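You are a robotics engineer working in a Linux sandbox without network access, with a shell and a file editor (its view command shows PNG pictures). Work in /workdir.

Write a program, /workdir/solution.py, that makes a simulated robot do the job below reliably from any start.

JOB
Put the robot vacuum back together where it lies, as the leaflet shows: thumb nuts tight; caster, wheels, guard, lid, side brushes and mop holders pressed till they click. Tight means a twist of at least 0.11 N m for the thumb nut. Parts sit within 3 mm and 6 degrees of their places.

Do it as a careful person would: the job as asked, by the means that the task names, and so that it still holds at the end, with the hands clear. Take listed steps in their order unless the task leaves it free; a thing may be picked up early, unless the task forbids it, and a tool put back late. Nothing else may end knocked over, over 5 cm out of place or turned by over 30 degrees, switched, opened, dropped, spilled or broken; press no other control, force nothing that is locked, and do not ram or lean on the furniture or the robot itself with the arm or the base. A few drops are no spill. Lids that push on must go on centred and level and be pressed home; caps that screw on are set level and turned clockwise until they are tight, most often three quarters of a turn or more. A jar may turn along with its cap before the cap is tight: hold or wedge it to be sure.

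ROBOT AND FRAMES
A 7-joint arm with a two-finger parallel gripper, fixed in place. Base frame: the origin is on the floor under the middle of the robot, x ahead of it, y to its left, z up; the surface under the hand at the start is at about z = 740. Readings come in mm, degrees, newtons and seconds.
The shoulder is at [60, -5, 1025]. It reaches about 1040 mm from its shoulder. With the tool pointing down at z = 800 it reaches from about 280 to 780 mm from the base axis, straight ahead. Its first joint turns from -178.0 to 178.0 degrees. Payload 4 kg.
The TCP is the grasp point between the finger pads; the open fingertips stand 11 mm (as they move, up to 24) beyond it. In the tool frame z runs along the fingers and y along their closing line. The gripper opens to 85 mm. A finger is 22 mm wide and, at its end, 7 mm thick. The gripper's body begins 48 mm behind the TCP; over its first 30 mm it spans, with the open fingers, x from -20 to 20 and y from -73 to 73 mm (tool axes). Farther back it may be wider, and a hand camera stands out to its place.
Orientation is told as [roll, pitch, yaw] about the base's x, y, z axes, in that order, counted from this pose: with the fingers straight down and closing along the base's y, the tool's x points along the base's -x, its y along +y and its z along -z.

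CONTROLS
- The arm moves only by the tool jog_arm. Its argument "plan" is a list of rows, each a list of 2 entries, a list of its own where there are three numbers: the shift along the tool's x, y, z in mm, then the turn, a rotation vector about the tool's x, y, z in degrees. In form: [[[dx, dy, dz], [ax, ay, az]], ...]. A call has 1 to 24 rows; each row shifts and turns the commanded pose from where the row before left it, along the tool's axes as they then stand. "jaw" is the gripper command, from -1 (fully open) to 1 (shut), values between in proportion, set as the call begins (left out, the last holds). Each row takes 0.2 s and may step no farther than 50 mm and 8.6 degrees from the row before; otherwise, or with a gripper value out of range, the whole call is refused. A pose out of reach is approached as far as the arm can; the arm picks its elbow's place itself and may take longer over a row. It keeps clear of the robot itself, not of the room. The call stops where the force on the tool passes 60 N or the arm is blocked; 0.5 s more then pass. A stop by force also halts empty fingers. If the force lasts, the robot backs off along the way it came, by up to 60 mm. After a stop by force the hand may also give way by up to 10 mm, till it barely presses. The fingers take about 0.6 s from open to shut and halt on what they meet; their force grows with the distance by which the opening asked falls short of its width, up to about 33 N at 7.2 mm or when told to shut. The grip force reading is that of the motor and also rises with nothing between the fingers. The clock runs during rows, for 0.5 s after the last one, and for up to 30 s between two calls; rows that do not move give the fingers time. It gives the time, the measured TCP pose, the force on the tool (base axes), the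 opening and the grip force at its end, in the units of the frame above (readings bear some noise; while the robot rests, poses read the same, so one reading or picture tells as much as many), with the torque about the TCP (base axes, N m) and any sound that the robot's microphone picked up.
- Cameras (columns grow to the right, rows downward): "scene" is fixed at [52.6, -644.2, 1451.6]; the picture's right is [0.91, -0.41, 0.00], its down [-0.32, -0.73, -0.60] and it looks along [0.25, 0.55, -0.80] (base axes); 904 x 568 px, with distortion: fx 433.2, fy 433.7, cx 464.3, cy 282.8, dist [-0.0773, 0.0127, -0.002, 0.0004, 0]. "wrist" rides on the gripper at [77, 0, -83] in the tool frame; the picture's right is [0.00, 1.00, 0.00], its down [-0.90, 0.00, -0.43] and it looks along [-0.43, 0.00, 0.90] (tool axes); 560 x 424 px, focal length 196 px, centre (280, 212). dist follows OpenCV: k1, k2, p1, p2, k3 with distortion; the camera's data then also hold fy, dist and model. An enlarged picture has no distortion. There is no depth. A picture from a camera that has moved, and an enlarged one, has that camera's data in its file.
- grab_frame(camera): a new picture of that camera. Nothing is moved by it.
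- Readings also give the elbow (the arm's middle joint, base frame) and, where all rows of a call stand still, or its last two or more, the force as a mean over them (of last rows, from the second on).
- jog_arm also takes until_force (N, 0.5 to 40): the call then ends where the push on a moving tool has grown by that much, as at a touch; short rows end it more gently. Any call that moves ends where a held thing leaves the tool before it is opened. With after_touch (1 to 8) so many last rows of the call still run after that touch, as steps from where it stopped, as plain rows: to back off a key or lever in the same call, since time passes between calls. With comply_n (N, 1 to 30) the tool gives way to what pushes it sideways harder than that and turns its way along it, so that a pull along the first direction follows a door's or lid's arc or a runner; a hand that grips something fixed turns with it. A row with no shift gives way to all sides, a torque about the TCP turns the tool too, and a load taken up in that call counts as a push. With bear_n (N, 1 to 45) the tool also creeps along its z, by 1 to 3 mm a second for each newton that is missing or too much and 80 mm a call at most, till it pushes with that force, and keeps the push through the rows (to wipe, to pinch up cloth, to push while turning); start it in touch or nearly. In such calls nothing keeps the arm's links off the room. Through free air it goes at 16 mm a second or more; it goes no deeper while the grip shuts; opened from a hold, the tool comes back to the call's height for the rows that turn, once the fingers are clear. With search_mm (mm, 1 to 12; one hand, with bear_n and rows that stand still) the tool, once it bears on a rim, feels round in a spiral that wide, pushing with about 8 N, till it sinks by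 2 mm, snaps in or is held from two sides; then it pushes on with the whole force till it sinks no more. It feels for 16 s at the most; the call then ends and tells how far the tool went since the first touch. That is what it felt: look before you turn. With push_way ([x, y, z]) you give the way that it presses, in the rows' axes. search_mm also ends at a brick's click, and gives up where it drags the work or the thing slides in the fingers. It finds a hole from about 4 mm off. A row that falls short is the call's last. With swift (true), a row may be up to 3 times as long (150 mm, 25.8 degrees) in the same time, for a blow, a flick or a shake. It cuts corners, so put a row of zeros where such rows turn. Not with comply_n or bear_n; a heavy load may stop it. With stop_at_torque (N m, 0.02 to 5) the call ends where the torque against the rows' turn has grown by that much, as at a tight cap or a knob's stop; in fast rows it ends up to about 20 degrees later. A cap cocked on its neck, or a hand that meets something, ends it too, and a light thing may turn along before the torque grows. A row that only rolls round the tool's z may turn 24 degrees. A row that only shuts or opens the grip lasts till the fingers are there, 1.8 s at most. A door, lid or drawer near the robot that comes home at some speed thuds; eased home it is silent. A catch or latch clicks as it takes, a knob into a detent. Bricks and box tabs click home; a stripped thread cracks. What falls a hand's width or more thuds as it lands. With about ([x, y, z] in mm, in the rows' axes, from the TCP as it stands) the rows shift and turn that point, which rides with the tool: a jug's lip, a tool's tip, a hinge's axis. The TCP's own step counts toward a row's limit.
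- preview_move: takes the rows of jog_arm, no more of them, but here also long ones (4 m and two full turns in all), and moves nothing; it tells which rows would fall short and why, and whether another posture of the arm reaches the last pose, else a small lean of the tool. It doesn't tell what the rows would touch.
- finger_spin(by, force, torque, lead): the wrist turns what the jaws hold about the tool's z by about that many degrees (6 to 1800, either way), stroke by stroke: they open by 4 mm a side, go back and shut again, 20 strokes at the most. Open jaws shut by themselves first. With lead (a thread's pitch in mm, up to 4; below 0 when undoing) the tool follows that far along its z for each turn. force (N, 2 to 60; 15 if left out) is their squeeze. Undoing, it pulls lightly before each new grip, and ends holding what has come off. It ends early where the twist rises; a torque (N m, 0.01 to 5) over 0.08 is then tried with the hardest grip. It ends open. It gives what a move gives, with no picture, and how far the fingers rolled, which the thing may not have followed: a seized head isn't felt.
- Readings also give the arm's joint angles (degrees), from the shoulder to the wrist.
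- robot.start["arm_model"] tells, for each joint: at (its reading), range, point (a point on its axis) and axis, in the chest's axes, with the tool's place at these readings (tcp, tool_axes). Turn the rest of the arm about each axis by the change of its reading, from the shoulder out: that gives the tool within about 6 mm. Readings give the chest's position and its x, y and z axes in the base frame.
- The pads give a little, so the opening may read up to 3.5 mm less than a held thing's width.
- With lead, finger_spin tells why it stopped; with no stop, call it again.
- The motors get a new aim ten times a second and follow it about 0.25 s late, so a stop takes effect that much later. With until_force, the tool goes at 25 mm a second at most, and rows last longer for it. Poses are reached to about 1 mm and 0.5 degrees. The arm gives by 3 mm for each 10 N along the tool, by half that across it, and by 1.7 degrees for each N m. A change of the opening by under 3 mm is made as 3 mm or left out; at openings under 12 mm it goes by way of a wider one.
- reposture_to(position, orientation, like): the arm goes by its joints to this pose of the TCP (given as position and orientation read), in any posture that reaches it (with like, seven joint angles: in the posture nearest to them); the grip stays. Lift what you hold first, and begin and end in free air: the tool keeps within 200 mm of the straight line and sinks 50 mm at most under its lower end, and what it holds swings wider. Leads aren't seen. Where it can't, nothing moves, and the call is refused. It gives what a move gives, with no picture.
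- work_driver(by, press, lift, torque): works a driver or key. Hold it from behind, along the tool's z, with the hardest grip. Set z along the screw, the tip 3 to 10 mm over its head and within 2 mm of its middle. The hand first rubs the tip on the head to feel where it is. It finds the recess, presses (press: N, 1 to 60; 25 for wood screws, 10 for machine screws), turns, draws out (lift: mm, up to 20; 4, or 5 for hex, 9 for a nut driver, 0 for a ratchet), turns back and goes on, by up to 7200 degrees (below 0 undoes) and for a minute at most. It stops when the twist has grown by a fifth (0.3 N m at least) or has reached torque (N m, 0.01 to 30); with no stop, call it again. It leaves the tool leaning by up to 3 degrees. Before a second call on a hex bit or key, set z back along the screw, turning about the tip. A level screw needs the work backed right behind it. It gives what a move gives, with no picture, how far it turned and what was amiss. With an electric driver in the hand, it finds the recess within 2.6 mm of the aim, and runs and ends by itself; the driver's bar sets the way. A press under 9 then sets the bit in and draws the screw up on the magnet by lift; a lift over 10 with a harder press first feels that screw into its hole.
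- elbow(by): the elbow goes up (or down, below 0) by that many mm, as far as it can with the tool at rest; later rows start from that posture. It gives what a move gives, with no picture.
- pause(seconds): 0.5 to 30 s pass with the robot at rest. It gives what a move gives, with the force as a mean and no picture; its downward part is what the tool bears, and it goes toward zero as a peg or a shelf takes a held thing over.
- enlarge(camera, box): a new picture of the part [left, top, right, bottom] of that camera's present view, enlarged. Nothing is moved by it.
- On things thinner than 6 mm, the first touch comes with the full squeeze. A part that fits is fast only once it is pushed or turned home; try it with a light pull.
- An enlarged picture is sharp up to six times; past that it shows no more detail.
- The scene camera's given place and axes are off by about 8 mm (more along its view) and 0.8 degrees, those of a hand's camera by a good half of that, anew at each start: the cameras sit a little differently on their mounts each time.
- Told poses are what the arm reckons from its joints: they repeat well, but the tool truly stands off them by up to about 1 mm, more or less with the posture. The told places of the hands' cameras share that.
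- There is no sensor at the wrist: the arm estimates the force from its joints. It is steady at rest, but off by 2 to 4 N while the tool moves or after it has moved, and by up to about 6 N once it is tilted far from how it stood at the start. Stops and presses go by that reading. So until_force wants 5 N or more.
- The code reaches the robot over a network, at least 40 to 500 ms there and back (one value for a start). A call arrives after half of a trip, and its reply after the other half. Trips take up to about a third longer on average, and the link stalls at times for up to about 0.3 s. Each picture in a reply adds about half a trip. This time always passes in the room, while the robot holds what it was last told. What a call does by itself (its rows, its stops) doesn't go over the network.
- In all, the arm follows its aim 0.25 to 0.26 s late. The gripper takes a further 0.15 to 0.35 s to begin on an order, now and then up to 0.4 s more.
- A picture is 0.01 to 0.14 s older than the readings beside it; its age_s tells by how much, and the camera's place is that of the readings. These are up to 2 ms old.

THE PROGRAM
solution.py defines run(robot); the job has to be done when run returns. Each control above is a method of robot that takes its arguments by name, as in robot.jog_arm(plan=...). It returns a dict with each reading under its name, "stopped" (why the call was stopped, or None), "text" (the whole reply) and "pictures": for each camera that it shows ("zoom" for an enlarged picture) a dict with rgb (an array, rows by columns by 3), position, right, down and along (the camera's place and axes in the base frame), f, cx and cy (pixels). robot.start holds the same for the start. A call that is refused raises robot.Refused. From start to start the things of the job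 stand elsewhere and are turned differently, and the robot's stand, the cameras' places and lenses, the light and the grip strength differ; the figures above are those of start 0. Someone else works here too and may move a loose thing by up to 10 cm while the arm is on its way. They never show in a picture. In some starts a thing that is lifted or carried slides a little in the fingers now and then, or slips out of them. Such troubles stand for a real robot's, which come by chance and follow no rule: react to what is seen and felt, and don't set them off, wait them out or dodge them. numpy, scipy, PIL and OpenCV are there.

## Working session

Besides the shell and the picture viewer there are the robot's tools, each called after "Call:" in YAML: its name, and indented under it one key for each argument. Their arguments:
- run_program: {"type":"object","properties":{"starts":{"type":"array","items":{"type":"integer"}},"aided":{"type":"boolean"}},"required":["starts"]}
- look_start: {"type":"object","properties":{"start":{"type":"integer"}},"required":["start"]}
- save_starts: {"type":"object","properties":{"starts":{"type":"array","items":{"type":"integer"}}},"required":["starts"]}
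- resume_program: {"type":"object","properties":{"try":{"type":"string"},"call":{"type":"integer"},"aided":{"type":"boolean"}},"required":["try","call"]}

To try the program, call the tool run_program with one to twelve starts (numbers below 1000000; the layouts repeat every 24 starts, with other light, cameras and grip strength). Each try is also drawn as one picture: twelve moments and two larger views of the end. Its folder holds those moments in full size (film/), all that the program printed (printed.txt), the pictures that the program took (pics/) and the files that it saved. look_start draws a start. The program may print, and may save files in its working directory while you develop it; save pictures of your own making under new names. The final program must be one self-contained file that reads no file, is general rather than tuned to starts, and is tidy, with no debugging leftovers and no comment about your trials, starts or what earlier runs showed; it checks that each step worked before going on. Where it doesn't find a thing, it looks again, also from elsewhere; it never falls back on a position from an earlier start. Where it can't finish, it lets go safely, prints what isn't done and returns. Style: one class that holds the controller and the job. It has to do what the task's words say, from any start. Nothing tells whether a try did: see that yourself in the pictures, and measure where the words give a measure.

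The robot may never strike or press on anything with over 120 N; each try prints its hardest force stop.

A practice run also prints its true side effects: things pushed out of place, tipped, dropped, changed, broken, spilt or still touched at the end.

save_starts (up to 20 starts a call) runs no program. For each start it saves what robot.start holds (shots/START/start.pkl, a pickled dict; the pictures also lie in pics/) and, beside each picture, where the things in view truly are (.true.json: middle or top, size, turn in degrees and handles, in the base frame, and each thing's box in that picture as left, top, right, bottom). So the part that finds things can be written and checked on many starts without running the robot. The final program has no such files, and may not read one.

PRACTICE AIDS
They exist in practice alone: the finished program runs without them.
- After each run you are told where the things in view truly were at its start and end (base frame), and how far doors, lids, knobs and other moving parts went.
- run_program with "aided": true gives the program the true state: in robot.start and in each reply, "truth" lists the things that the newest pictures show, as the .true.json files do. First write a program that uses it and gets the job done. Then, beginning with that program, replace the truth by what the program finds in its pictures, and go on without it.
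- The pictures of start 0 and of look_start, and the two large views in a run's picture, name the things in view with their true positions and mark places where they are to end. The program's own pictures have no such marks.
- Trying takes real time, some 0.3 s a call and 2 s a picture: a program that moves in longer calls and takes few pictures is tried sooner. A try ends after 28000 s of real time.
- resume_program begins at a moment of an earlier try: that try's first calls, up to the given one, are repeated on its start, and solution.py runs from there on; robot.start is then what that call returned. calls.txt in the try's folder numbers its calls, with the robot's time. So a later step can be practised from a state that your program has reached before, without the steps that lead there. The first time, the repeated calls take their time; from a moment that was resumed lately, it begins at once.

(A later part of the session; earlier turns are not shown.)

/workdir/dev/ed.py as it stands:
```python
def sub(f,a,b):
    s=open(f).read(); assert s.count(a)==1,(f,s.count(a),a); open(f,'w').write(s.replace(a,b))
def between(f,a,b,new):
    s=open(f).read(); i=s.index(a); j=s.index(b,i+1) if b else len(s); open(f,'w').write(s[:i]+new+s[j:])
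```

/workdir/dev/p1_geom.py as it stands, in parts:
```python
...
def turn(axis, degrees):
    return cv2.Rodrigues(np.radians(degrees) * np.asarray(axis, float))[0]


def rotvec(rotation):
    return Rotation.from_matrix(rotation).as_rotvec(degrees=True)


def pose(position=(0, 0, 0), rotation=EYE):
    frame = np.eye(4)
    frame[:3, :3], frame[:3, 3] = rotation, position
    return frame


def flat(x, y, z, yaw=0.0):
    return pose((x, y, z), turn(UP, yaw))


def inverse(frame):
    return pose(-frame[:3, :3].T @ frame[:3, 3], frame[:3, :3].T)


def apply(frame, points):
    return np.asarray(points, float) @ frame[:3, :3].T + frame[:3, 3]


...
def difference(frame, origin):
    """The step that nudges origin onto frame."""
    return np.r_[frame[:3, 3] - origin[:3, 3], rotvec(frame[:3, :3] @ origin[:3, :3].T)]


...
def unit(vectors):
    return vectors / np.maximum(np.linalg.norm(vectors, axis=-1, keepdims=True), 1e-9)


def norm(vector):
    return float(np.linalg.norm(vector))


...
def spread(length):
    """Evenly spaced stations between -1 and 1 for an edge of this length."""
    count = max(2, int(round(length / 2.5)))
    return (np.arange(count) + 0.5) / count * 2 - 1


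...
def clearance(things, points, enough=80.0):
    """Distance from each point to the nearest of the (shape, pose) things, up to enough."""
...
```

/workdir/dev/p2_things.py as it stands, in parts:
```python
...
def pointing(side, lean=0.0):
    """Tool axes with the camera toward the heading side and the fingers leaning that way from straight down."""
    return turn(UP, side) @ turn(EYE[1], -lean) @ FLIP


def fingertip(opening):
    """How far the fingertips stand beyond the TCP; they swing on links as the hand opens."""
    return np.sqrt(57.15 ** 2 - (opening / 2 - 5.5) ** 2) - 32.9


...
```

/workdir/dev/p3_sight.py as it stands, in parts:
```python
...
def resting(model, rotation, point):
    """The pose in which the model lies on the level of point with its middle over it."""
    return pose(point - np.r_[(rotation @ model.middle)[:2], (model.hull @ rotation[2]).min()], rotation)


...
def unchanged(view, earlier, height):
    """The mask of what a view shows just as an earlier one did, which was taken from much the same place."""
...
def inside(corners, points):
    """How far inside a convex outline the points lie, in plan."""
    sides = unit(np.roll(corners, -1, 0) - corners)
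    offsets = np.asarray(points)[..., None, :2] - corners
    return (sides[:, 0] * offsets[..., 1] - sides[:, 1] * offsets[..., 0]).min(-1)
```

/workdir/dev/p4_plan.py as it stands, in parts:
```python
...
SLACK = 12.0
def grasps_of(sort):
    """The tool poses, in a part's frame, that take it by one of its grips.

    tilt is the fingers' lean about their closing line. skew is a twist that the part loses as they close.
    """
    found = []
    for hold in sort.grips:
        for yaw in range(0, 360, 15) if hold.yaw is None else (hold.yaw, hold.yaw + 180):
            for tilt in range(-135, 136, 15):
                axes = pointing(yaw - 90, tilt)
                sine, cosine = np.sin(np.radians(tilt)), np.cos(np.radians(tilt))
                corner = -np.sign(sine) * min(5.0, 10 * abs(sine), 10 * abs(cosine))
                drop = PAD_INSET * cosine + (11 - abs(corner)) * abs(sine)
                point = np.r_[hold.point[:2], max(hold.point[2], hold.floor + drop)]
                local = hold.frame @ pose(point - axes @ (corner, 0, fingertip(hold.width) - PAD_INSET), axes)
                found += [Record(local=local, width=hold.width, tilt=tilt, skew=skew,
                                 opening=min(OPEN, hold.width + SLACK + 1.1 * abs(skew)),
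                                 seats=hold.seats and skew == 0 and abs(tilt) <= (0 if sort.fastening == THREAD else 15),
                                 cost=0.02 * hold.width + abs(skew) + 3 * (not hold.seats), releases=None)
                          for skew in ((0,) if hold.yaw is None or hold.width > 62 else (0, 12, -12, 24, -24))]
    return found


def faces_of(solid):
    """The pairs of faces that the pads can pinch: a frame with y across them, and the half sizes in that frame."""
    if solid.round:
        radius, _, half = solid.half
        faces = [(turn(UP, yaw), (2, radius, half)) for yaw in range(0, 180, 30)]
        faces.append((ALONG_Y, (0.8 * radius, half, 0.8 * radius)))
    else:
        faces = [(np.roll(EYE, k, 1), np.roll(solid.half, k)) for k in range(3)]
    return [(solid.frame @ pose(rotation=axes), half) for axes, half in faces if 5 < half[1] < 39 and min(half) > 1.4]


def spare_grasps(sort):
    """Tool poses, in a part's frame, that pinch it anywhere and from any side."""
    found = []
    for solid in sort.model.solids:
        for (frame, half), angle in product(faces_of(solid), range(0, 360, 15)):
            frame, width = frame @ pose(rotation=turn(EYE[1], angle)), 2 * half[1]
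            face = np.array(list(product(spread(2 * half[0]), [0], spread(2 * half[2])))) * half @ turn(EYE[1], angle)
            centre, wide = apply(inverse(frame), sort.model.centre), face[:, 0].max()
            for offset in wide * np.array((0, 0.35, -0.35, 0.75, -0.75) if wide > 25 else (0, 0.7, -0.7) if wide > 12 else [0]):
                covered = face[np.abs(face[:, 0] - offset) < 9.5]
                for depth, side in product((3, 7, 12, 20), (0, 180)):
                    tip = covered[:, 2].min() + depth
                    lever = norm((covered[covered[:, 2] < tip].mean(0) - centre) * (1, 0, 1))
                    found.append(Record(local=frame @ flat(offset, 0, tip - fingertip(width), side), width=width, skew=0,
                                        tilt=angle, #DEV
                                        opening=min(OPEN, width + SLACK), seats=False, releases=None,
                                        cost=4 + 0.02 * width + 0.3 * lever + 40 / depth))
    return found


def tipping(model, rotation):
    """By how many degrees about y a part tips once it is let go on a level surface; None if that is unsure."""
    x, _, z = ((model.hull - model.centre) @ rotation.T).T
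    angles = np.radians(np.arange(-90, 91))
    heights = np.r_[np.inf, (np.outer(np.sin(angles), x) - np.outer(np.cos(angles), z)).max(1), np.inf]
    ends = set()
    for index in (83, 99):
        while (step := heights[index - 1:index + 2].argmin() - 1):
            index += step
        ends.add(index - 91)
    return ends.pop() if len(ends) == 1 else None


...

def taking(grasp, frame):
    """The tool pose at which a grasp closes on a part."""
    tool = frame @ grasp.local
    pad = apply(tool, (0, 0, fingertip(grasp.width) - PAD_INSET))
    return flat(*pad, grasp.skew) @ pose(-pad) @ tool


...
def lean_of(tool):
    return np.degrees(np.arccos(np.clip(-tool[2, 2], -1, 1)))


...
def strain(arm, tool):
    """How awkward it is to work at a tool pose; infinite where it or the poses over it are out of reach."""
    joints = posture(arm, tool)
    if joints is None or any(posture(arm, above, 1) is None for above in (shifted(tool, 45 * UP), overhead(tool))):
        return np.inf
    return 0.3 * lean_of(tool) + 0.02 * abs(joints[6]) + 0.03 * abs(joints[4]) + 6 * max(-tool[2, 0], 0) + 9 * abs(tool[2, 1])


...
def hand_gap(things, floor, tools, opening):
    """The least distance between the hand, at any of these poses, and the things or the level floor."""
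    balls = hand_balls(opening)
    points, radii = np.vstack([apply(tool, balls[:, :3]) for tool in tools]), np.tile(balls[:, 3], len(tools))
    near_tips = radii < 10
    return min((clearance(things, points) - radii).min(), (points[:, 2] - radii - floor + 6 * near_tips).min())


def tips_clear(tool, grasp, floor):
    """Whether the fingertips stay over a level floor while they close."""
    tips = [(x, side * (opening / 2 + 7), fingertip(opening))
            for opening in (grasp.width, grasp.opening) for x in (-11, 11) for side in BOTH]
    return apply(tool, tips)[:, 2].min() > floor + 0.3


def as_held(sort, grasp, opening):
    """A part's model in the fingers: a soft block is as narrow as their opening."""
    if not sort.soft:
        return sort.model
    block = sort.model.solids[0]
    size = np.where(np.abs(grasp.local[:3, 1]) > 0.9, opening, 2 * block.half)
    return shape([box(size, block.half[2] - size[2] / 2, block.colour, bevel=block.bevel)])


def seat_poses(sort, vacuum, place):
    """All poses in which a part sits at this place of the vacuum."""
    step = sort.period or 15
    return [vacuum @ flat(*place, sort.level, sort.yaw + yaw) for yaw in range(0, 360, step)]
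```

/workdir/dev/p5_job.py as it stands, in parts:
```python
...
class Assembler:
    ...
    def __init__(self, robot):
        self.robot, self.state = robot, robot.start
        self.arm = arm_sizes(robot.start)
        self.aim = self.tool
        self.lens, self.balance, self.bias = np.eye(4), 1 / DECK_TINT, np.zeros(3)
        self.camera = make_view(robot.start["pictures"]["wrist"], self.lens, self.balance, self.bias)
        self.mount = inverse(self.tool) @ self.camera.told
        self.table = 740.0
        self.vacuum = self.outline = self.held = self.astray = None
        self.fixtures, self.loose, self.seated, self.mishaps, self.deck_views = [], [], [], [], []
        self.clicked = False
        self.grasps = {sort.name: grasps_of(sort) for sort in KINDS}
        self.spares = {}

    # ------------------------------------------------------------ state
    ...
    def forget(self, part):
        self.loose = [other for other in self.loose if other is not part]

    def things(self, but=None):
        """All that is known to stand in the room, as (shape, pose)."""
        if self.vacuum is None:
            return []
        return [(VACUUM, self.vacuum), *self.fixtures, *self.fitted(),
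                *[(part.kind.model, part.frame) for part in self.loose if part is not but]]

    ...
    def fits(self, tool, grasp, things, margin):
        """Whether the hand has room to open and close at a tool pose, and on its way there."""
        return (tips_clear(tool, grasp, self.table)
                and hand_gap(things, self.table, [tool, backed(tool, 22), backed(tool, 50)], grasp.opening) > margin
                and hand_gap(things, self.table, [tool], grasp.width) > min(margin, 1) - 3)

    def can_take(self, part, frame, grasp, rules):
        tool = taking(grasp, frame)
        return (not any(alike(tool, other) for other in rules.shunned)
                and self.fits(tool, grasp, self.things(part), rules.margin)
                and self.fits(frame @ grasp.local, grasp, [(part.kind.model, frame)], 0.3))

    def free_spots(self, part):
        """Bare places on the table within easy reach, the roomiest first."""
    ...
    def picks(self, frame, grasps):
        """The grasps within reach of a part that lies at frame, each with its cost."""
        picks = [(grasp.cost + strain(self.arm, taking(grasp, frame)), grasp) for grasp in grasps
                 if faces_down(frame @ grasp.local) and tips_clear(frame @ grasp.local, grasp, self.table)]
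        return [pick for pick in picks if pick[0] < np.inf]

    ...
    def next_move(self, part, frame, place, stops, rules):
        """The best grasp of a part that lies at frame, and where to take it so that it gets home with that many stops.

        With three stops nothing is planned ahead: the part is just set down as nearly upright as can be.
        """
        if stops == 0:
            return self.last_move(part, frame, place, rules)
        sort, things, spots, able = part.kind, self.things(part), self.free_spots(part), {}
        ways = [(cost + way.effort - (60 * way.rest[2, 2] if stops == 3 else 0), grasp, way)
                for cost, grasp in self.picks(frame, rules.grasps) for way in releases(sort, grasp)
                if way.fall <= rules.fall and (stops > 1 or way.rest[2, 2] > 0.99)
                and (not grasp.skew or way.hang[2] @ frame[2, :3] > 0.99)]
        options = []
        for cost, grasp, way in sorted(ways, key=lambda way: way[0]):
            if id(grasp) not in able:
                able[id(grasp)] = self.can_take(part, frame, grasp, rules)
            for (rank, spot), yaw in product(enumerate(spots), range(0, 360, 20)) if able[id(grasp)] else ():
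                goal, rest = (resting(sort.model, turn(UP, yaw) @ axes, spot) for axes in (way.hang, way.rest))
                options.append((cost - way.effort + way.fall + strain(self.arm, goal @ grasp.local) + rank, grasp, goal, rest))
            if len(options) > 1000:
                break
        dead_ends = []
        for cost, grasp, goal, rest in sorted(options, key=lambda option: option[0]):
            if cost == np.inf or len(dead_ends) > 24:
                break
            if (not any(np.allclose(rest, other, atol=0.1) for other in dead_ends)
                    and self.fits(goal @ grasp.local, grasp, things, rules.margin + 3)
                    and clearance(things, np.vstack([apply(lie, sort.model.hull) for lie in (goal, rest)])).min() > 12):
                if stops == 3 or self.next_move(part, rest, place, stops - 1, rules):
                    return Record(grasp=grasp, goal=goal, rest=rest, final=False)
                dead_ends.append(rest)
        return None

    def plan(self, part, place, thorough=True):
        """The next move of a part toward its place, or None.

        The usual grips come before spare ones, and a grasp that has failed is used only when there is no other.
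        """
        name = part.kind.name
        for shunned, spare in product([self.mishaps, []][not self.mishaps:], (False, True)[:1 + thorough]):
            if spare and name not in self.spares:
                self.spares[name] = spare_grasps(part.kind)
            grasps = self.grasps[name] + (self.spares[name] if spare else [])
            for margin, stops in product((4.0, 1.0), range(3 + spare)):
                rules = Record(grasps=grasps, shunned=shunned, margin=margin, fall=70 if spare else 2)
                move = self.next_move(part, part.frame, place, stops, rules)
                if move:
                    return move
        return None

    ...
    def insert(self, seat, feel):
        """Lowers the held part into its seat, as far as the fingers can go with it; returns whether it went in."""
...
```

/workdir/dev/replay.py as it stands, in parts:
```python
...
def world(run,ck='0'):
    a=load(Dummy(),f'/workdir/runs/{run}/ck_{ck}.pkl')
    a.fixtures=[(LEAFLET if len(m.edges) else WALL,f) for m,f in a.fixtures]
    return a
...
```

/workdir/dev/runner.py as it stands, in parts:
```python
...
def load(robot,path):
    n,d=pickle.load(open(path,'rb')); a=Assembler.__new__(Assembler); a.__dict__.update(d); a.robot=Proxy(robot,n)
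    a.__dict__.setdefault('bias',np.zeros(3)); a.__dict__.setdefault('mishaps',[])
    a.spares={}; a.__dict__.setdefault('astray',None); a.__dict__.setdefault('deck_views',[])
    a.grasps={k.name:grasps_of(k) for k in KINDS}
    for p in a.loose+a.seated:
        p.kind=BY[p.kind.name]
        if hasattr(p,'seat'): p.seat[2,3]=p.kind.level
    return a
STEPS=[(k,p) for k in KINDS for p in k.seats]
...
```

```bash
cd /workdir/dev; cat > oddplan.py <<'EOF'
from replay import *
from scipy.spatial import ConvexHull
def stable(model):
    H=ConvexHull(model.hull-model.centre); out=[]
    for eq in np.unique(H.equations.round(3),axis=0):
        p=-eq[3]*eq[:3]
        if (H.equations[:,:3]@p+H.equations[:,3]).max()<0.05:
            others=H.equations[H.equations[:,:3]@eq[:3]<0.9999]
            out.append(-unit(eq[:3]))
    keep=[]
    return out
def classes(k):
    seen={}
    for u in stable(k.model):
        key=(round(u[2],1),)+((round(abs(u[0]),1),) if k.period==180 else ())
        if not(k.two_sided and u[2]<-0.1): seen.setdefault(key,u)
    return seen
if __name__=='__main__':
  rng=np.random.default_rng(int(sys.argv[1])); near=int(sys.argv[2])
  for k in [KINDS[int(i)] for i in sys.argv[3].split(',')]:
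    for key,u in classes(k).items():
        a=world('017_start37'); place=k.seats[0]
        part=[p for p in a.loose if p.kind is k][0]
        for kk,pl in STEPS:
            if kk is k: break
            a.forget([p for p in a.loose if p.kind is kk][0]); a.seated.append(Record(kind=kk,seat=inverse(a.vacuum)@seat_poses(kk,a.vacuum,pl)[0]))
        R=Rotation.align_vectors([UP],[u])[0].as_matrix()
        while True:
            pt=a.vacuum[:3,3]*(1,1,0)+(0,0,a.table)+turn(UP,rng.uniform(0,360))[:,0]*rng.uniform(170,450)
            f=resting(k.model,turn(UP,rng.uniform(0,360))@R,pt); c=clearance(a.things(part),apply(f,np.vstack([k.model.hull,k.model.edges[:,:3]]))).min()
            if inside(a.outline,pt)>60 and ((0.5<c<5) if near else c>25): break
        part.frame=f; t=time.time(); seq=[]
        for n in range(5):
            m=a.plan(part,place)
            if not m: seq.append('FAIL'); break
            tool=taking(m.grasp,part.frame)
            seq.append('%d/%d/w%d'%(lean_of(tool),lean_of(m.goal@m.grasp.local),m.grasp.width)+('' if m.final else '>%.1f'%m.rest[2,2]+('(tip%d)'%norm(difference(m.goal,m.rest)[3:]) if norm(difference(m.goal,m.rest)[3:])>3 else '')))
            if m.final: break
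            part.frame=m.rest
        print(k.name,[float(x) for x in key],f[:2,3].round(),' '.join(seq),'%.0fs'%(time.time()-t),flush=True)
EOF
(timeout 550 python3 oddplan.py 1 0 0,1,2,3,4,5,6 > /tmp/a.txt 2>&1 & timeout 550 python3 oddplan.py 1 0 7,8,9,10,11,12,13,14 > /tmp/b.txt 2>&1; wait); cat /tmp/a.txt /tmp/b.txt | cut -c1-200
```

```text
water cartridge [-0.0, 1.0] [792. 221.] 14/14/w32>0.0 29/59/w26>1.0 0/0/w70 1s
water cartridge [0.0, 0.0] [793.  25.] 29/45/w70>1.0(tip15) 0/0/w70 3s
water cartridge [1.0, 0.0] [735.  60.] 0/0/w70 0s
water cartridge [-1.0, 0.0] [777. -37.] 14/75/w26>-0.0 60/29/w26>1.0 0/0/w70 5s
ball caster [-0.0] [777.  -3.] 0/0/w30>0.0 30/59/w30>1.0 0/0/w30 1s
ball caster [-0.8] [ 760. -247.] 30/45/w30>-0.0 30/59/w30>1.0 0/0/w30 6s
ball caster [1.0] [ 697. -449.] 14/14/w30 0s
ball caster [-1.0] [848. 255.] 45/45/w30>0.0 30/59/w30>1.0 0/0/w30 3s
battery pack [-0.0, 1.0] [623. 141.] 0/0/w38>0.0 30/59/w38>1.0 0/0/w38 1s
battery pack [0.0, 0.0] [771.  96.] 14/14/w30>0.0 30/59/w76>1.0 0/0/w38 1s
battery pack [1.0, 0.0] [774. -57.] 0/0/w76>1.0 0/0/w38 0s
battery pack [-1.0, 0.0] [646. 232.] 0/0/w76>-1.0 45/75/w38>1.0(tip60) 0/0/w38 2s
battery cover [-0.0, 1.0] [774. -57.] FAIL 1s
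battery cover [-0.0, 0.0] [774.  45.] FAIL 1s
battery cover [-0.8, 0.0] [823. 268.] FAIL 0s
battery cover [1.0, 0.0] [870. 232.] 29/29/w40>1.0 0/0/w40 0s
battery cover [-1.0, 0.0] [603. 337.] 45/75/w49>1.0(tip60) 0/0/w40 2s
thumb nut [0.0] [ 771. -168.] 14/59/w22>1.0(tip14) 0/0/w22 2s
thumb nut [1.0] [ 860. -380.] 45/45/w22>1.0 0/0/w22 0s
brush roller [-0.0, 1.0] [ 561. -405.] 29/59/w26>1.0 0/0/w26 0s
brush roller [0.0, 0.0] [753. -54.] 15/14/w12>-0.0 0/0/w25>-0.0 0/0/w25>-0.0 0/0/w25>-0.0 0/0/w25>-0.0 41s
brush roller [-1.0, 0.0] [708. 187.] 0/0/w12>-1.0 61/75/w25>1.0(tip45) 0/0/w26 3s
brush roller [1.0, 0.0] [755. 237.] 0/0/w27>1.0 0/0/w26 1s
roller guard [-0.0, 1.0] [595. 221.] 29/59/w58>1.0 0/0/w58 0s
roller guard [-0.0, 0.0] [557. 167.] 29/59/w36>1.0 0/0/w58 0s
roller guard [1.0, 0.0] [462. 222.] 0/0/w58 0s
roller guard [-1.0, 0.0] [472. 346.] 0/0/w73>-1.0 45/75/w73>1.0(tip60) 0/0/w58 2s
dust cassette [-0.0, 1.0] [630. 129.] 29/59/w56>1.0 0/0/w56 0s
dust cassette [0.0, 0.0] [504. 236.] 0/0/w40>0.0 60/29/w11>1.0 0/0/w56 2s
dust cassette [1.0, 0.0] [570. 301.] 0/0/w56 0s
dust cassette [-1.0, 0.0] [777.  23.] 14/14/w56>-1.0 59/75/w56>1.0(tip45) 0/0/w56 2s
foam filter [-0.0, 1.0] [733.  66.] 0/0/w42>0.0 30/59/w42>1.0 0/0/w42 1s
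foam filter [0.0, 0.0] [461. 148.] 29/59/w74>1.0 0/0/w42 0s
foam filter [1.0, 0.0] [458. 178.] 0/0/w42 0s
pleated filter [-0.0, 1.0] [714.  80.] 0/0/w42>0.0 30/59/w42>1.0 0/0/w42 1s
pleated filter [0.0, 0.0] [461. 294.] 30/59/w74>1.0 0/0/w42 0s
pleated filter [1.0, 0.0] [619. 196.] 0/0/w42 0s
pleated filter [-1.0, 0.0] [505. 235.] 0/0/w42>-1.0 45/75/w42>1.0(tip60) 0/0/w42 2s
cassette lid [-0.0, 1.0] [857. 255.] 45/45/w12>1.0 0/0/w40 0s
cassette lid [-0.0, 0.0] [523. 247.] 14/45/w40>1.0(tip29) 0/0/w40 1s
cassette lid [-0.9, 0.0] [536. 166.] 13/14/w74>-1.0 45/75/w55>1.0(tip60) 0/0/w40 3s
cassette lid [1.0, 0.0] [638. 141.] 0/0/w12 0s
cassette lid [-1.0, 0.0] [636. 174.] 0/0/w55>-1.0 45/75/w55>1.0(tip60) 0/0/w40 4s
side brush [1.0] [452. 342.] 0/0/w26 0s
side brush [-1.0] [605. 168.] 15/14/w26>-1.0 14/14/w26>-1.0 14/14/w26>-1.0 14/14/w26>-1.0 14/14/w26>-1.0 11s
drive wheel [-0.0, 1.0] [754. 223.] 0/0/w62>0.0 74/14/w20 1s
drive wheel [-0.7, 0.7] [773.  39.] 30/75/w36>1.0(tip29) 0/0/w20 2s
drive wheel [-1.0, 0.3] [ 506. -490.] 74/59/w36>1.0(tip29) 0/0/w20 2s
drive wheel [-0.0, 0.0] [ 422. -377.] 14/75/w60>1.0 0/0/w20 0s
drive wheel [1.0, 0.0] [ 493. -332.] 0/0/w20 0s
mop holder [1.0] [541. 195.] 0/0/w24 0s
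mop holder [-1.0] [695. 123.] 0/0/w72>-1.0 0/0/w72>-1.0 0/0/w72>-1.0 0/0/w72>-1.0 0/0/w72>-1.0 22s
mop pad [-0.0] [785.  93.] 14/0/w58>0.0 33/60/w58>1.0 0/0/w58 1s
mop pad [1.0] [ 491. -403.] 0/0/w58 0s
```

```bash
cd /workdir/dev; cat > /tmp/e.py <<'EOF'
import sys; sys.path.insert(0,'/workdir/dev')
from ed import *
f='/workdir/dev/p4_plan.py'
between(f,'def tipping(','def taking(','''def comes_to_rest(model, hang):
    """The rotation that a part takes when it is let go on a level surface: upright or unchanged. Else None."""
    points = (model.hull - model.centre) @ hang.T

    def heights(axis, degrees):
        angles = np.radians(degrees)
        return -(np.outer(np.sin(angles), np.cross(axis, points)[:, 2]) + np.outer(np.cos(angles), points[:, 2])).min(1)

    axis, tilt = unit(np.cross(hang[:, 2], UP)), np.degrees(np.arccos(np.clip(hang[2, 2], -1, 1)))
    if tilt < 1 or tilt < 65 and (np.diff(heights(axis, np.linspace(-8, tilt, 30))) < 0).all():
        return turn(axis, tilt) @ hang
    rocked = np.array([heights(turn(UP, yaw)[0], (0, 6)) for yaw in range(0, 360, 45)])
    return hang if (rocked[:, 1] > rocked[:, 0] - 0.2).all() else None


def releases(model, axes):
    """The ways to set a part down that the tool holds at these axes: how it hangs, how it comes to rest, the effort."""
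    ways = []
    for lean, roll in [*product(range(-75, 76, 15), [0]), *product([0], (-45, -30, -15, 15, 30, 45))]:
        hang = pointing(0, lean) @ turn(EYE[0], roll) @ axes.T
        rest = comes_to_rest(model, hang)
        if rest is not None:
            fall = norm(rotvec(rest @ hang.T))
            ways.append(Record(hang=hang, rest=rest, fall=fall, effort=0.3 * abs(lean) + 0.5 * abs(roll) + 0.4 * fall))
    return ways


''')
sub(f,'''            for tilt in range(-135, 136, 15):
                axes = pointing(yaw - 90, tilt)''','''            for tilt in range(-135, 136, 15):
                axes = pointing(yaw - 90, tilt)''')
sub(f,'''                found += [Record(local=local, width=hold.width, tilt=tilt, skew=skew,''','''                ways = releases(sort.model, local[:3, :3])
                found += [Record(local=local, width=hold.width, tilt=tilt, skew=skew, ways=ways,''')
sub(f,', releases=None)\n                          for skew',')\n                          for skew')
between(f,'def spare_grasps','def comes_to_rest','''def spare_grasps(sort):
    """Tool poses, in a part's frame, that pinch it anywhere and from any side."""
    found = []
    faces = [face for solid in sort.model.solids for face in faces_of(solid)]
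    for (frame, half), angle, side in product(faces, range(0, 360, 15), (0, 180)):
        axes, width = turn(EYE[1], angle) @ turn(UP, side), 2 * half[1]
        frame = frame @ pose(rotation=axes)
        face = np.array(list(product(spread(2 * half[0]), [0], spread(2 * half[2])))) * half @ axes
        centre, ways = apply(inverse(frame), sort.model.centre), releases(sort.model, frame[:3, :3])
        offsets = (face[:, 0].max() + 7) * np.array((0, 0.3, -0.3, 0.8, -0.8) if face[:, 0].max() > 25 else (0, 0.8, -0.8))
        for offset, depth in product(offsets, (3, 7, 12, 20)):
            covered = face[np.abs(face[:, 0] - offset) < 9.5]
            tip = covered[:, 2].min() + depth
            lever = norm((covered[covered[:, 2] < tip].mean(0) - centre) * (1, 0, 1))
            found.append(Record(local=frame @ flat(offset, 0, tip - fingertip(width)), width=width, skew=0, ways=ways,
                                tilt=angle, #DEV
                                opening=min(OPEN, width + SLACK), seats=False,
                                cost=4 + 0.02 * width + 0.3 * (lever + min(abs(offset), 8)) + 40 / depth))
    return found


''')
sub(f,'for yaw in range(0, 180, 30)]','for yaw in range(0, 180, 15)]')
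between(f,'def tips_clear','def as_held','''def lowest_tip(tool, grasp):
    """How far down the fingertips get while they close."""
    tips = [(x, side * (opening / 2 + 7), fingertip(opening))
            for opening in (grasp.width, grasp.opening) for x in (-11, 11) for side in BOTH]
    return apply(tool, tips)[:, 2].min()


''')
f='/workdir/dev/p5_job.py'
sub(f,'return (tips_clear(tool, grasp, self.table)','return (lowest_tip(tool, grasp) > self.table + 0.3')
sub(f,'tips_clear(frame @ grasp.local, grasp, self.table)]','lowest_tip(frame @ grasp.local, grasp) > self.table + 0.3]')
between(f,'        ways = [(cost + way.effort','        dead_ends = []','''        ways = [(cost + way.effort - (60 * way.rest[2, 2] if stops == 3 else 0), grasp, way)
                for cost, grasp in self.picks(frame, rules.grasps) for way in grasp.ways
                if way.fall <= rules.fall and (stops > 1 or way.rest[2, 2] > 0.99)
                and (not grasp.skew or way.hang[2] @ frame[2, :3] > 0.99)]
        options = []
        for cost, grasp, way in sorted(ways, key=lambda way: way[0]):
            tool = resting(sort.model, way.hang, np.zeros(3)) @ grasp.local
            drop = max(0.5 - lowest_tip(tool, grasp), 0)
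            if drop > rules.drop or hand_gap([], -drop, [tool], grasp.opening) < rules.margin + 3:
                continue
            if id(grasp) not in able:
                able[id(grasp)] = self.can_take(part, frame, grasp, rules)
            for (rank, spot), yaw in product(enumerate(spots), range(0, 360, 20)) if able[id(grasp)] else ():
                goal = resting(sort.model, turn(UP, yaw) @ way.hang, spot + drop * UP)
                options.append((cost + 2 * drop + rank + strain(self.arm, goal @ grasp.local), grasp, goal,
                                resting(sort.model, turn(UP, yaw) @ way.rest, spot)))
            if len(options) > 1000:
                break
''')
sub(f,'margin=margin, fall=70 if spare else 2)','margin=margin, fall=90 if spare else 2, drop=9 * spare)')
sub(f,'''            if spare and name not in self.spares:
                self.spares[name] = spare_grasps(part.kind)
            grasps = self.grasps[name] + (self.spares[name] if spare else [])
''','''            if (name, spare) not in self.grasps:
                self.grasps[name, spare] = grasps_of(part.kind) + (spare_grasps(part.kind) if spare else [])
''')
sub(f,'Record(grasps=grasps, shunned','Record(grasps=self.grasps[name, spare], shunned')
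sub(f,'''        self.grasps = {sort.name: grasps_of(sort) for sort in KINDS}
        self.spares = {}
''','''        self.grasps = {}
''')
sub('/workdir/dev/runner.py','a.grasps={k.name:grasps_of(k) for k in KINDS}','a.grasps=GR')
sub('/workdir/dev/runner.py','BY={','GR={}\nBY={')
EOF
python3 /tmp/e.py; (timeout 550 python3 oddplan.py 1 0 0,1,2,3,4,5,6 > /tmp/a.txt 2>&1 & timeout 550 python3 oddplan.py 1 0 7,8,9,10,11,12,13,14 > /tmp/b.txt 2>&1; wait); cat /tmp/a.txt /tmp/b.txt | grep -v '\[1.0' | cut -c1-200
```

```text
water cartridge [-0.0, 1.0] [792. 221.] 14/14/w32>0.0 45/45/w26>1.0 0/0/w70 1s
water cartridge [0.0, 0.0] [793.  25.] 14/45/w70>1.0(tip30) 0/0/w26 4s
water cartridge [-1.0, 0.0] [777. -37.] 14/75/w26>-0.0 60/29/w26>1.0 0/0/w70 4s
ball caster [-0.0] [777.  -3.] 0/0/w30>0.0 30/59/w30>1.0 0/0/w30 1s
ball caster [-0.8] [ 760. -247.] 30/45/w30>-0.0 30/59/w30>1.0 0/0/w30 19s
ball caster [-1.0] [848. 255.] 45/45/w30>0.0 30/59/w30>1.0 0/0/w30 1s
battery pack [-0.0, 1.0] [623. 141.] 0/0/w38>0.0 30/59/w38>1.0 0/0/w38 1s
battery pack [0.0, 0.0] [771.  96.] 14/14/w30>0.0 45/45/w76>1.0 0/0/w38 0s
battery pack [-1.0, 0.0] [646. 232.] 0/0/w76>-1.0 59/59/w38>1.0(tip60) 0/0/w38 3s
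battery cover [-0.0, 1.0] [774. -57.] FAIL 3s
battery cover [-0.0, 0.0] [774.  45.] FAIL 1s
battery cover [-0.8, 0.0] [823. 268.] FAIL 0s
battery cover [-1.0, 0.0] [603. 337.] 45/75/w49>1.0(tip59) 0/0/w40 0s
thumb nut [0.0] [ 771. -168.] 14/29/w22>1.0(tip45) 0/0/w22 11s
brush roller [-0.0, 1.0] [ 561. -405.] 45/45/w26>1.0 0/0/w26 0s
brush roller [0.0, 0.0] [753. -54.] 15/29/w25>1.0(tip60) 0/0/w26 6s
brush roller [-1.0, 0.0] [708. 187.] 0/0/w12>-1.0 59/59/w25>1.0(tip61) 0/0/w26 2s
roller guard [-0.0, 1.0] [595. 221.] 45/45/w58>1.0 0/0/w58 1s
roller guard [-0.0, 0.0] [557. 167.] 45/45/w36>1.0 0/0/w58 0s
roller guard [-1.0, 0.0] [472. 346.] 0/0/w73>-1.0 45/75/w73>1.0(tip60) 0/0/w58 3s
dust cassette [-0.0, 1.0] [630. 129.] 45/45/w56>1.0 0/0/w56 1s
dust cassette [0.0, 0.0] [504. 236.] 0/45/w40>1.0(tip45) 0/0/w56 2s
dust cassette [-1.0, 0.0] [777.  23.] 14/14/w56>-1.0 45/75/w56>1.0(tip59) 0/0/w56 1s
foam filter [-0.0, 1.0] [733.  66.] 0/0/w42>0.0 30/59/w42>1.0 0/0/w42 1s
foam filter [0.0, 0.0] [461. 148.] 45/45/w74>1.0 0/0/w42 0s
pleated filter [-0.0, 1.0] [714.  80.] 0/0/w42>0.0 30/59/w42>1.0 0/0/w42 1s
pleated filter [0.0, 0.0] [461. 294.] 30/59/w74>1.0 0/0/w42 0s
pleated filter [-1.0, 0.0] [505. 235.] 0/0/w42>-1.0 45/75/w42>1.0(tip60) 0/0/w42 3s
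cassette lid [-0.0, 1.0] [857. 255.] 45/45/w12>1.0 0/0/w40 0s
cassette lid [-0.0, 0.0] [523. 247.] 14/14/w40>0.0 30/59/w40>1.0 0/0/w12 1s
cassette lid [-0.9, 0.0] [536. 166.] 28/0/w74>-1.0 45/75/w55>1.0(tip60) 0/0/w40 4s
cassette lid [-1.0, 0.0] [636. 174.] 0/0/w55>-1.0 45/75/w55>1.0(tip60) 0/0/w40 2s
side brush [-1.0] [605. 168.] 59/45/w26>0.3 30/45/w26>1.0 0/0/w26 17s
drive wheel [-0.0, 1.0] [754. 223.] 0/0/w62>0.0 74/14/w20 1s
drive wheel [-0.7, 0.7] [773.  39.] 30/59/w36>1.0(tip44) 0/0/w20 11s
drive wheel [-1.0, 0.3] [ 506. -490.] 74/45/w36>1.0(tip44) 0/0/w20 1s
drive wheel [-0.0, 0.0] [ 422. -377.] 14/75/w60>1.0 0/0/w20 0s
mop holder [-1.0] [695. 123.] 0/0/w72>-1.0 0/0/w72>-1.0 0/0/w72>-1.0 0/0/w72>-1.0 0/0/w72>-1.0 113s
mop pad [-0.0] [785.  93.] 14/0/w58>0.0 33/60/w58>1.0 0/0/w58 3s
```

```bash
cd /workdir/dev; cat > /tmp/t.py <<'EOF'
import sys; sys.path.insert(0,'/workdir/dev')
from oddplan import *
a=world('017_start37'); k=BY['mop holder']; part=[p for p in a.loose if p.kind is k][0]
a.loose=[part]; spot=a.free_spots(part)[0]; part.frame=resting(k.model,FLIP,spot); print(spot)
G=spare_grasps(k); P=a.picks(part.frame,G); print(len(G),len(P))
import collections; c=collections.Counter()
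for cost,g in P:
    for w in g.ways:
        if w.rest[2,2]>.99:
            tool=resting(k.model,w.hang,np.zeros(3))@g.local; drop=max(.5-lowest_tip(tool,g),0); t=taking(g,part.frame)
            c[(round(g.width),round(lean_of(t)),round(lean_of(tool)),round(w.fall),drop>9,hand_gap([],-drop,[tool],g.opening)<4,a.fits(t,g,a.things(part),1),a.fits(t,g,[(k.model,part.frame)],.3))]+=1
for x in c.items(): print(x)
print([(t,comes_to_rest(k.model,turn(EYE[1],t)) is not None) for t in range(0,181,15)],k.model.centre)
print(collections.Counter((round(g.width),round(lean_of(taking(g,part.frame)))) for _,g in P))
EOF
python3 /tmp/t.py
```

```text
[ 479.9  -359.9   739.61]
14400 1494
((72, 45, 75, 60, False, np.True_, np.True_, np.True_), 68)
((72, 60, 60, 60, False, np.False_, np.False_, np.False_), 52)
((72, 60, 75, 45, False, np.True_, np.False_, np.False_), 52)
((72, 75, 45, 60, False, np.False_, np.False_, np.False_), 71)
((72, 75, 60, 45, False, np.False_, np.False_, np.False_), 47)
((72, 75, 75, 30, False, np.True_, np.False_, np.False_), 71)
((72, 45, 75, 60, False, np.True_, np.False_, np.True_), 40)
((72, 60, 75, 45, False, np.True_, np.False_, np.True_), 18)
((72, 60, 60, 60, False, np.True_, np.False_, np.True_), 18)
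((72, 75, 60, 45, False, np.True_, np.False_, np.False_), 24)
((72, 60, 75, 45, False, np.True_, np.True_, np.True_), 18)
((72, 60, 60, 60, False, np.True_, np.True_, np.True_), 18)
((24, 45, 75, 60, False, np.True_, np.True_, np.False_), 30)
((24, 60, 60, 60, False, np.False_, np.False_, np.False_), 18)
((24, 60, 75, 45, False, np.True_, np.False_, np.False_), 24)
((24, 75, 45, 60, False, np.False_, np.False_, np.False_), 32)
((24, 75, 60, 45, False, np.False_, np.False_, np.False_), 22)
((24, 75, 75, 30, False, np.True_, np.False_, np.False_), 32)
((24, 45, 75, 60, False, np.True_, np.False_, np.False_), 14)
((24, 60, 60, 60, False, np.True_, np.False_, np.False_), 6)
((24, 75, 60, 45, False, np.True_, np.False_, np.False_), 10)
((24, 60, 75, 45, False, np.True_, np.True_, np.False_), 6)
((24, 60, 60, 60, False, np.True_, np.True_, np.False_), 6)
[(0, True), (15, True), (30, True), (45, True), (60, True), (75, False), (90, False), (105, False), (120, False), (135, False), (150, False), (165, False), (180, True)] [0.   0.   3.82]
Counter({(72, 15): 294, (24, 15): 210, (72, 30): 202, (72, 0): 189, (24, 0): 126, (72, 45): 108, (24, 30): 100, (72, 60): 88, (72, 75): 71, (24, 45): 44, (24, 75): 32, (24, 60): 30})
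```

```bash
cd /workdir/dev; cat > /tmp/e.py <<'EOF'
import sys; sys.path.insert(0,'/workdir/dev')
from ed import *
f='/workdir/dev/p5_job.py'
sub(f,'''            drop = max(0.5 - lowest_tip(tool, grasp), 0)
            if drop > rules.drop or hand_gap([], -drop, [tool], grasp.opening) < rules.margin + 3:
''','''            drop = max(0.5 - lowest_tip(tool, grasp), rules.margin + 3.01 - hand_gap([], 0, [tool], grasp.opening), 0)
            if drop > rules.drop:
''')
EOF
python3 /tmp/e.py; (timeout 550 python3 oddplan.py 2 1 0,1,2,3,4,5,6 > /tmp/a.txt 2>&1 & timeout 550 python3 oddplan.py 2 1 7,8,9,10,11,12,13,14 > /tmp/b.txt 2>&1; wait); cat /tmp/a.txt /tmp/b.txt | cut -c1-200
```

```text
water cartridge [-0.0, 1.0] [630.  79.] 59/29/w26>1.0 0/0/w70 1s
water cartridge [0.0, 0.0] [468. 135.] 0/59/w70>1.0(tip29) 0/0/w26 4s
water cartridge [1.0, 0.0] [787. 282.] 29/29/w26>1.0 0/0/w70 0s
water cartridge [-1.0, 0.0] [459. 172.] 30/59/w70>0.0 14/45/w70>1.0(tip29) 0/0/w26 5s
ball caster [-0.0] [ 609. -271.] 0/0/w41>0.0 29/59/w30>1.0 0/0/w30 1s
ball caster [-0.8] [ 664. -386.] 66/0/w30>-0.0 0/0/w30>0.0 30/59/w30>1.0 0/0/w30 19s
ball caster [1.0] [ 432. -224.] 14/14/w30>1.0 0/0/w30 1s
ball caster [-1.0] [ 647. -356.] 45/45/w30>0.0 30/59/w30>1.0 0/0/w30 1s
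battery pack [-0.0, 1.0] [709. 167.] 45/45/w38>1.0 0/0/w38 1s
battery pack [0.0, 0.0] [ 766. -271.] 14/14/w30>0.0 30/59/w76>1.0 0/0/w38 0s
battery pack [1.0, 0.0] [677.  59.] 0/0/w76>1.0 0/0/w38 0s
battery pack [-1.0, 0.0] [547. 328.] 0/0/w38>-1.0 45/75/w38>1.0(tip60) 0/0/w38 3s
battery cover [-0.0, 1.0] [ 723. -167.] 30/0/w49>1.0(tip59) 0/0/w40 2s
battery cover [-0.0, 0.0] [ 758. -253.] 15/14/w40>0.0 45/45/w40>1.0 0/0/w40 1s
battery cover [-0.8, 0.0] [ 743. -263.] FAIL 1s
battery cover [1.0, 0.0] [621. 202.] 0/0/w40 0s
battery cover [-1.0, 0.0] [ 635. -262.] FAIL 3s
thumb nut [0.0] [490.  70.] 14/14/w22>0.5 0/60/w22>1.0 0/0/w22 3s
thumb nut [1.0] [ 627. -248.] 15/0/w21>1.0(tip15) 0/0/w22 9s
brush roller [-0.0, 1.0] [794. 202.] 30/30/w26>0.0 59/29/w26>1.0 0/0/w26 0s
brush roller [0.0, 0.0] [ 789. -412.] 33/14/w25>1.0(tip62) 0/0/w26 6s
brush roller [-1.0, 0.0] [794. -75.] 15/14/w25>-1.0 46/75/w25>1.0(tip60) 0/0/w26 3s
brush roller [1.0, 0.0] [ 434. -300.] 0/0/w25>1.0 0/0/w26 2s
roller guard [-0.0, 1.0] [ 752. -491.] FAIL 4s
roller guard [-0.0, 0.0] [ 649. -494.] 45/45/w36>1.0 0/0/w58 0s
roller guard [1.0, 0.0] [870. 182.] 29/29/w58>1.0 0/0/w58 0s
roller guard [-1.0, 0.0] [655. 154.] 59/59/w73>1.0(tip60) 0/0/w58 0s
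dust cassette [-0.0, 1.0] [668. 172.] 0/0/w56>0.0 30/59/w56>1.0 0/0/w56 1s
dust cassette [0.0, 0.0] [421.  79.] 0/45/w40>1.0(tip45) 0/0/w56 2s
dust cassette [1.0, 0.0] [679. 101.] 14/14/w56 0s
dust cassette [-1.0, 0.0] [ 727. -477.] 59/59/w56>1.0(tip60) 0/0/w56 0s
foam filter [-0.0, 1.0] [735. -84.] 0/0/w42>0.0 30/59/w42>1.0 0/0/w42 1s
foam filter [0.0, 0.0] [ 653. -338.] 0/0/w74>0.0 30/59/w74>1.0 0/0/w42 0s
foam filter [1.0, 0.0] [721.  54.] 0/0/w42 0s
pleated filter [-0.0, 1.0] [ 633. -275.] 29/59/w42>1.0 0/0/w42 0s
pleated filter [0.0, 0.0] [ 715. -348.] 15/14/w74>-0.0 30/59/w74>1.0 0/0/w42 0s
pleated filter [1.0, 0.0] [ 563. -454.] 0/0/w42 0s
pleated filter [-1.0, 0.0] [ 757. -312.] 14/14/w74>-1.0 45/75/w42>1.0(tip59) 0/0/w42 2s
cassette lid [-0.0, 1.0] [ 798. -429.] 29/29/w12>0.0 29/59/w12>1.0 0/0/w40 1s
cassette lid [-0.0, 0.0] [794. 287.] 45/45/w40>0.0 45/45/w40>1.0 0/0/w40 0s
cassette lid [-0.9, 0.0] [665. 240.] 13/14/w74>-1.0 45/75/w55>1.0(tip59) 0/0/w40 4s
cassette lid [1.0, 0.0] [721.  95.] 0/0/w12 0s
cassette lid [-1.0, 0.0] [ 823. -347.] 45/75/w55>1.0(tip60) 0/0/w40 1s
side brush [1.0] [ 533. -353.] 0/0/w26 2s
side brush [-1.0] [797. -96.] 15/14/w26>-1.0 45/75/w26>1.0(tip60) 0/0/w26 8s
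drive wheel [-0.0, 1.0] [847. 121.] 45/45/w20>1.0 0/0/w20 1s
drive wheel [-0.7, 0.7] [ 784. -309.] 45/45/w36>1.0(tip45) 0/0/w20 10s
drive wheel [-1.0, 0.3] [848. 131.] FAIL 4s
drive wheel [-0.0, 0.0] [ 724. -230.] 0/0/w62>0.0 59/29/w60>1.0 0/0/w20 1s
drive wheel [1.0, 0.0] [ 874. -377.] 59/59/w60>1.0 0/0/w20 0s
mop holder [1.0] [ 696. -235.] 0/0/w24 2s
mop holder [-1.0] [727.  31.] 0/0/w72>-1.0 45/75/w72>1.0(tip59) 0/0/w24 12s
mop pad [-0.0] [ 623. -242.] 29/0/w58>0.0 29/59/w58>1.0 0/0/w58 3s
mop pad [1.0] [812.   4.] 14/14/w58 0s
```

```bash
cd /workdir; ls; wc -l dev/*.py; cat solution.py; cat dev/runner.py; cat dev/tracer.py
```

```text
dev
pics
runs
shots
solution.py
start0
    66 dev/base.py
    14 dev/chk.py
    42 dev/collect.py
     4 dev/ed.py
    63 dev/fitparts.py
    47 dev/fitvac.py
    13 dev/mont.py
    12 dev/nutfit.py
    12 dev/nutfit2.py
    18 dev/nutfit3.py
    16 dev/nutshots.py
    40 dev/oddplan.py
   333 dev/p1_geom.py
   223 dev/p2_things.py
   336 dev/p3_sight.py
   158 dev/p4_plan.py
   732 dev/p5_job.py
    20 dev/plantest.py
    59 dev/refit.py
    25 dev/replay.py
    44 dev/runner.py
    10 dev/showp.py
    10 dev/slips.py
    18 dev/tab.py
    30 dev/tracer.py
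     6 dev/truth.py
    23 dev/vis.py
  2374 total
import sys; sys.path.insert(0,'/workdir/dev')
from runner import *
def run(robot): go(robot,None,0,20)
import sys,time,pickle,json,os,collections,traceback
from p5_job import *
import tracer
class Proxy:
    def __init__(s,r,n=0): s._r=r; s.n=n; s.start=r.start; s.Refused=r.Refused
    def __getattr__(s,k):
        f=getattr(s._r,k)
        def g(**kw):
            out=f(**kw); s.n+=1; return out
        return g
GR={}
BY={k.name:k for k in KINDS}
def save(a,tag):
    d={k:v for k,v in a.__dict__.items() if k not in('robot','grasps','spares')}
    d['deck_views']=[]
    pickle.dump((a.robot.n,d),open(f'ck_{tag}.pkl','wb')); tracer.log('#### checkpoint',tag,'call',a.robot.n)
def load(robot,path):
    n,d=pickle.load(open(path,'rb')); a=Assembler.__new__(Assembler); a.__dict__.update(d); a.robot=Proxy(robot,n)
    a.__dict__.setdefault('bias',np.zeros(3)); a.__dict__.setdefault('mishaps',[])
    a.spares={}; a.__dict__.setdefault('astray',None); a.__dict__.setdefault('deck_views',[])
    a.grasps=GR
    for p in a.loose+a.seated:
        p.kind=BY[p.kind.name]
        if hasattr(p,'seat'): p.seat[2,3]=p.kind.level
    return a
STEPS=[(k,p) for k in KINDS for p in k.seats]
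def go(*a,**k):
    try: go2(*a,**k)
    except Exception: print(traceback.format_exc()[-700:])
def go2(robot,ck=None,first=0,last=20):
    if ck: a=load(robot,ck)
    else:
        a=Assembler(Proxy(robot)); a.calibrate(); a.map_room(); a.survey()
        c=collections.Counter(p.kind.name for p in a.loose)
        tracer.log('## wrong counts',{k.name:c[k.name] for k in KINDS if c[k.name]!=len(k.seats)})
    for i in range(first,last):
        save(a,i); k,p=STEPS[i]
        try: a.fit_part(k,p)
        except RuntimeError as e:
            print(i,k.name,e); tracer.log('## FAILED',e)
            if a.held: break
            a.back_off()
    save(a,last)
    if not a.held: trace('view',a,a.look_at(a.vacuum[:3,3],330,380))
import numpy as np, pickle, cv2
from p4_plan import *
from PIL import Image
np.set_printoptions(suppress=True,precision=2,linewidth=200)
LOG=open('log.txt','a'); N=[0]; CALLS=[0]
def fmt(a):
    if isinstance(a,(float,np.floating)): return '%.2f'%a
    if isinstance(a,np.ndarray): return '['+' '.join('%.2f'%x for x in a.ravel())+']'
    return str(a)
def log(*a): print(*map(fmt,a),file=LOG,flush=True)
def overlay(view,things,others=()):
    im=np.ascontiguousarray(view.rgb).copy()
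    for m,f in things:
        if not len(m.edges): continue
        p,_,rim=visible_edges(view,m,f,[*view.hand,*[t for t in things if t[1] is not f]])
        for q,r in zip(project(view,p)-.5,rim): cv2.circle(im,(int(round(q[0]*16)),int(round(q[1]*16))),10,(255,0,255) if r else (0,255,0),-1,cv2.LINE_AA,4)
    return im
def trace(what,*a):
    if what=='note': log('##',*a)
    elif what=='reply':
        s=a[0]; r=s.state
        log('   t%.0f'%r['time'],np.array(r['position']),'lean %.0f'%lean_of(s.tool),'F',np.array(r['ft_force']),'w',r['grip_width'],r['finger_force'],'j3 %.0f j7 %.0f'%(r['joint angles'][2],r['joint angles'][6]),
            'err %.1f'%norm(difference(s.tool,s.aim)),(r['stopped'] or '').replace('the force on the tool changed by as much as was asked','TOUCH').split(';')[0][:120],{k:v for k,v in r.items() if not k.startswith('stopped in') and k not in ('stopped','text','time','position','orientation','ft_force','moment','grip_width','finger_force','joint angles','elbow','chest position','chest axes','pictures','truth','mean force',"joints allow a turn about the tool's z of")} or '')
    elif what=='classes':
        s,view=a[:2]; N[0]+=1; im=view.rgb.copy(); im[view.classes==WOOD]//=4; Image.fromarray(im).save('v%03d.jpg'%N[0],quality=90); log('   view',N[0])
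    elif what=='view':
        s,view=a[:2]; N[0]+=1; things=s.things()
        if s.held: things.append((s.held.model,view.tool@s.held.local))
        im=overlay(view,things); Image.fromarray(im).save('v%03d.jpg'%N[0],quality=90); log('   view',N[0])
        pickle.dump(dict(told=view.told,f=view.f,centre=view.centre,opening=s.opening,vacuum=s.vacuum,held=s.held and (s.held.kind.name,s.held.local),loose=[(p.kind.name,p.frame) for p in s.loose],seated=[(p.kind.name,p.seat) for p in s.seated]),open('v%03d.pkl'%N[0],'wb'))
```

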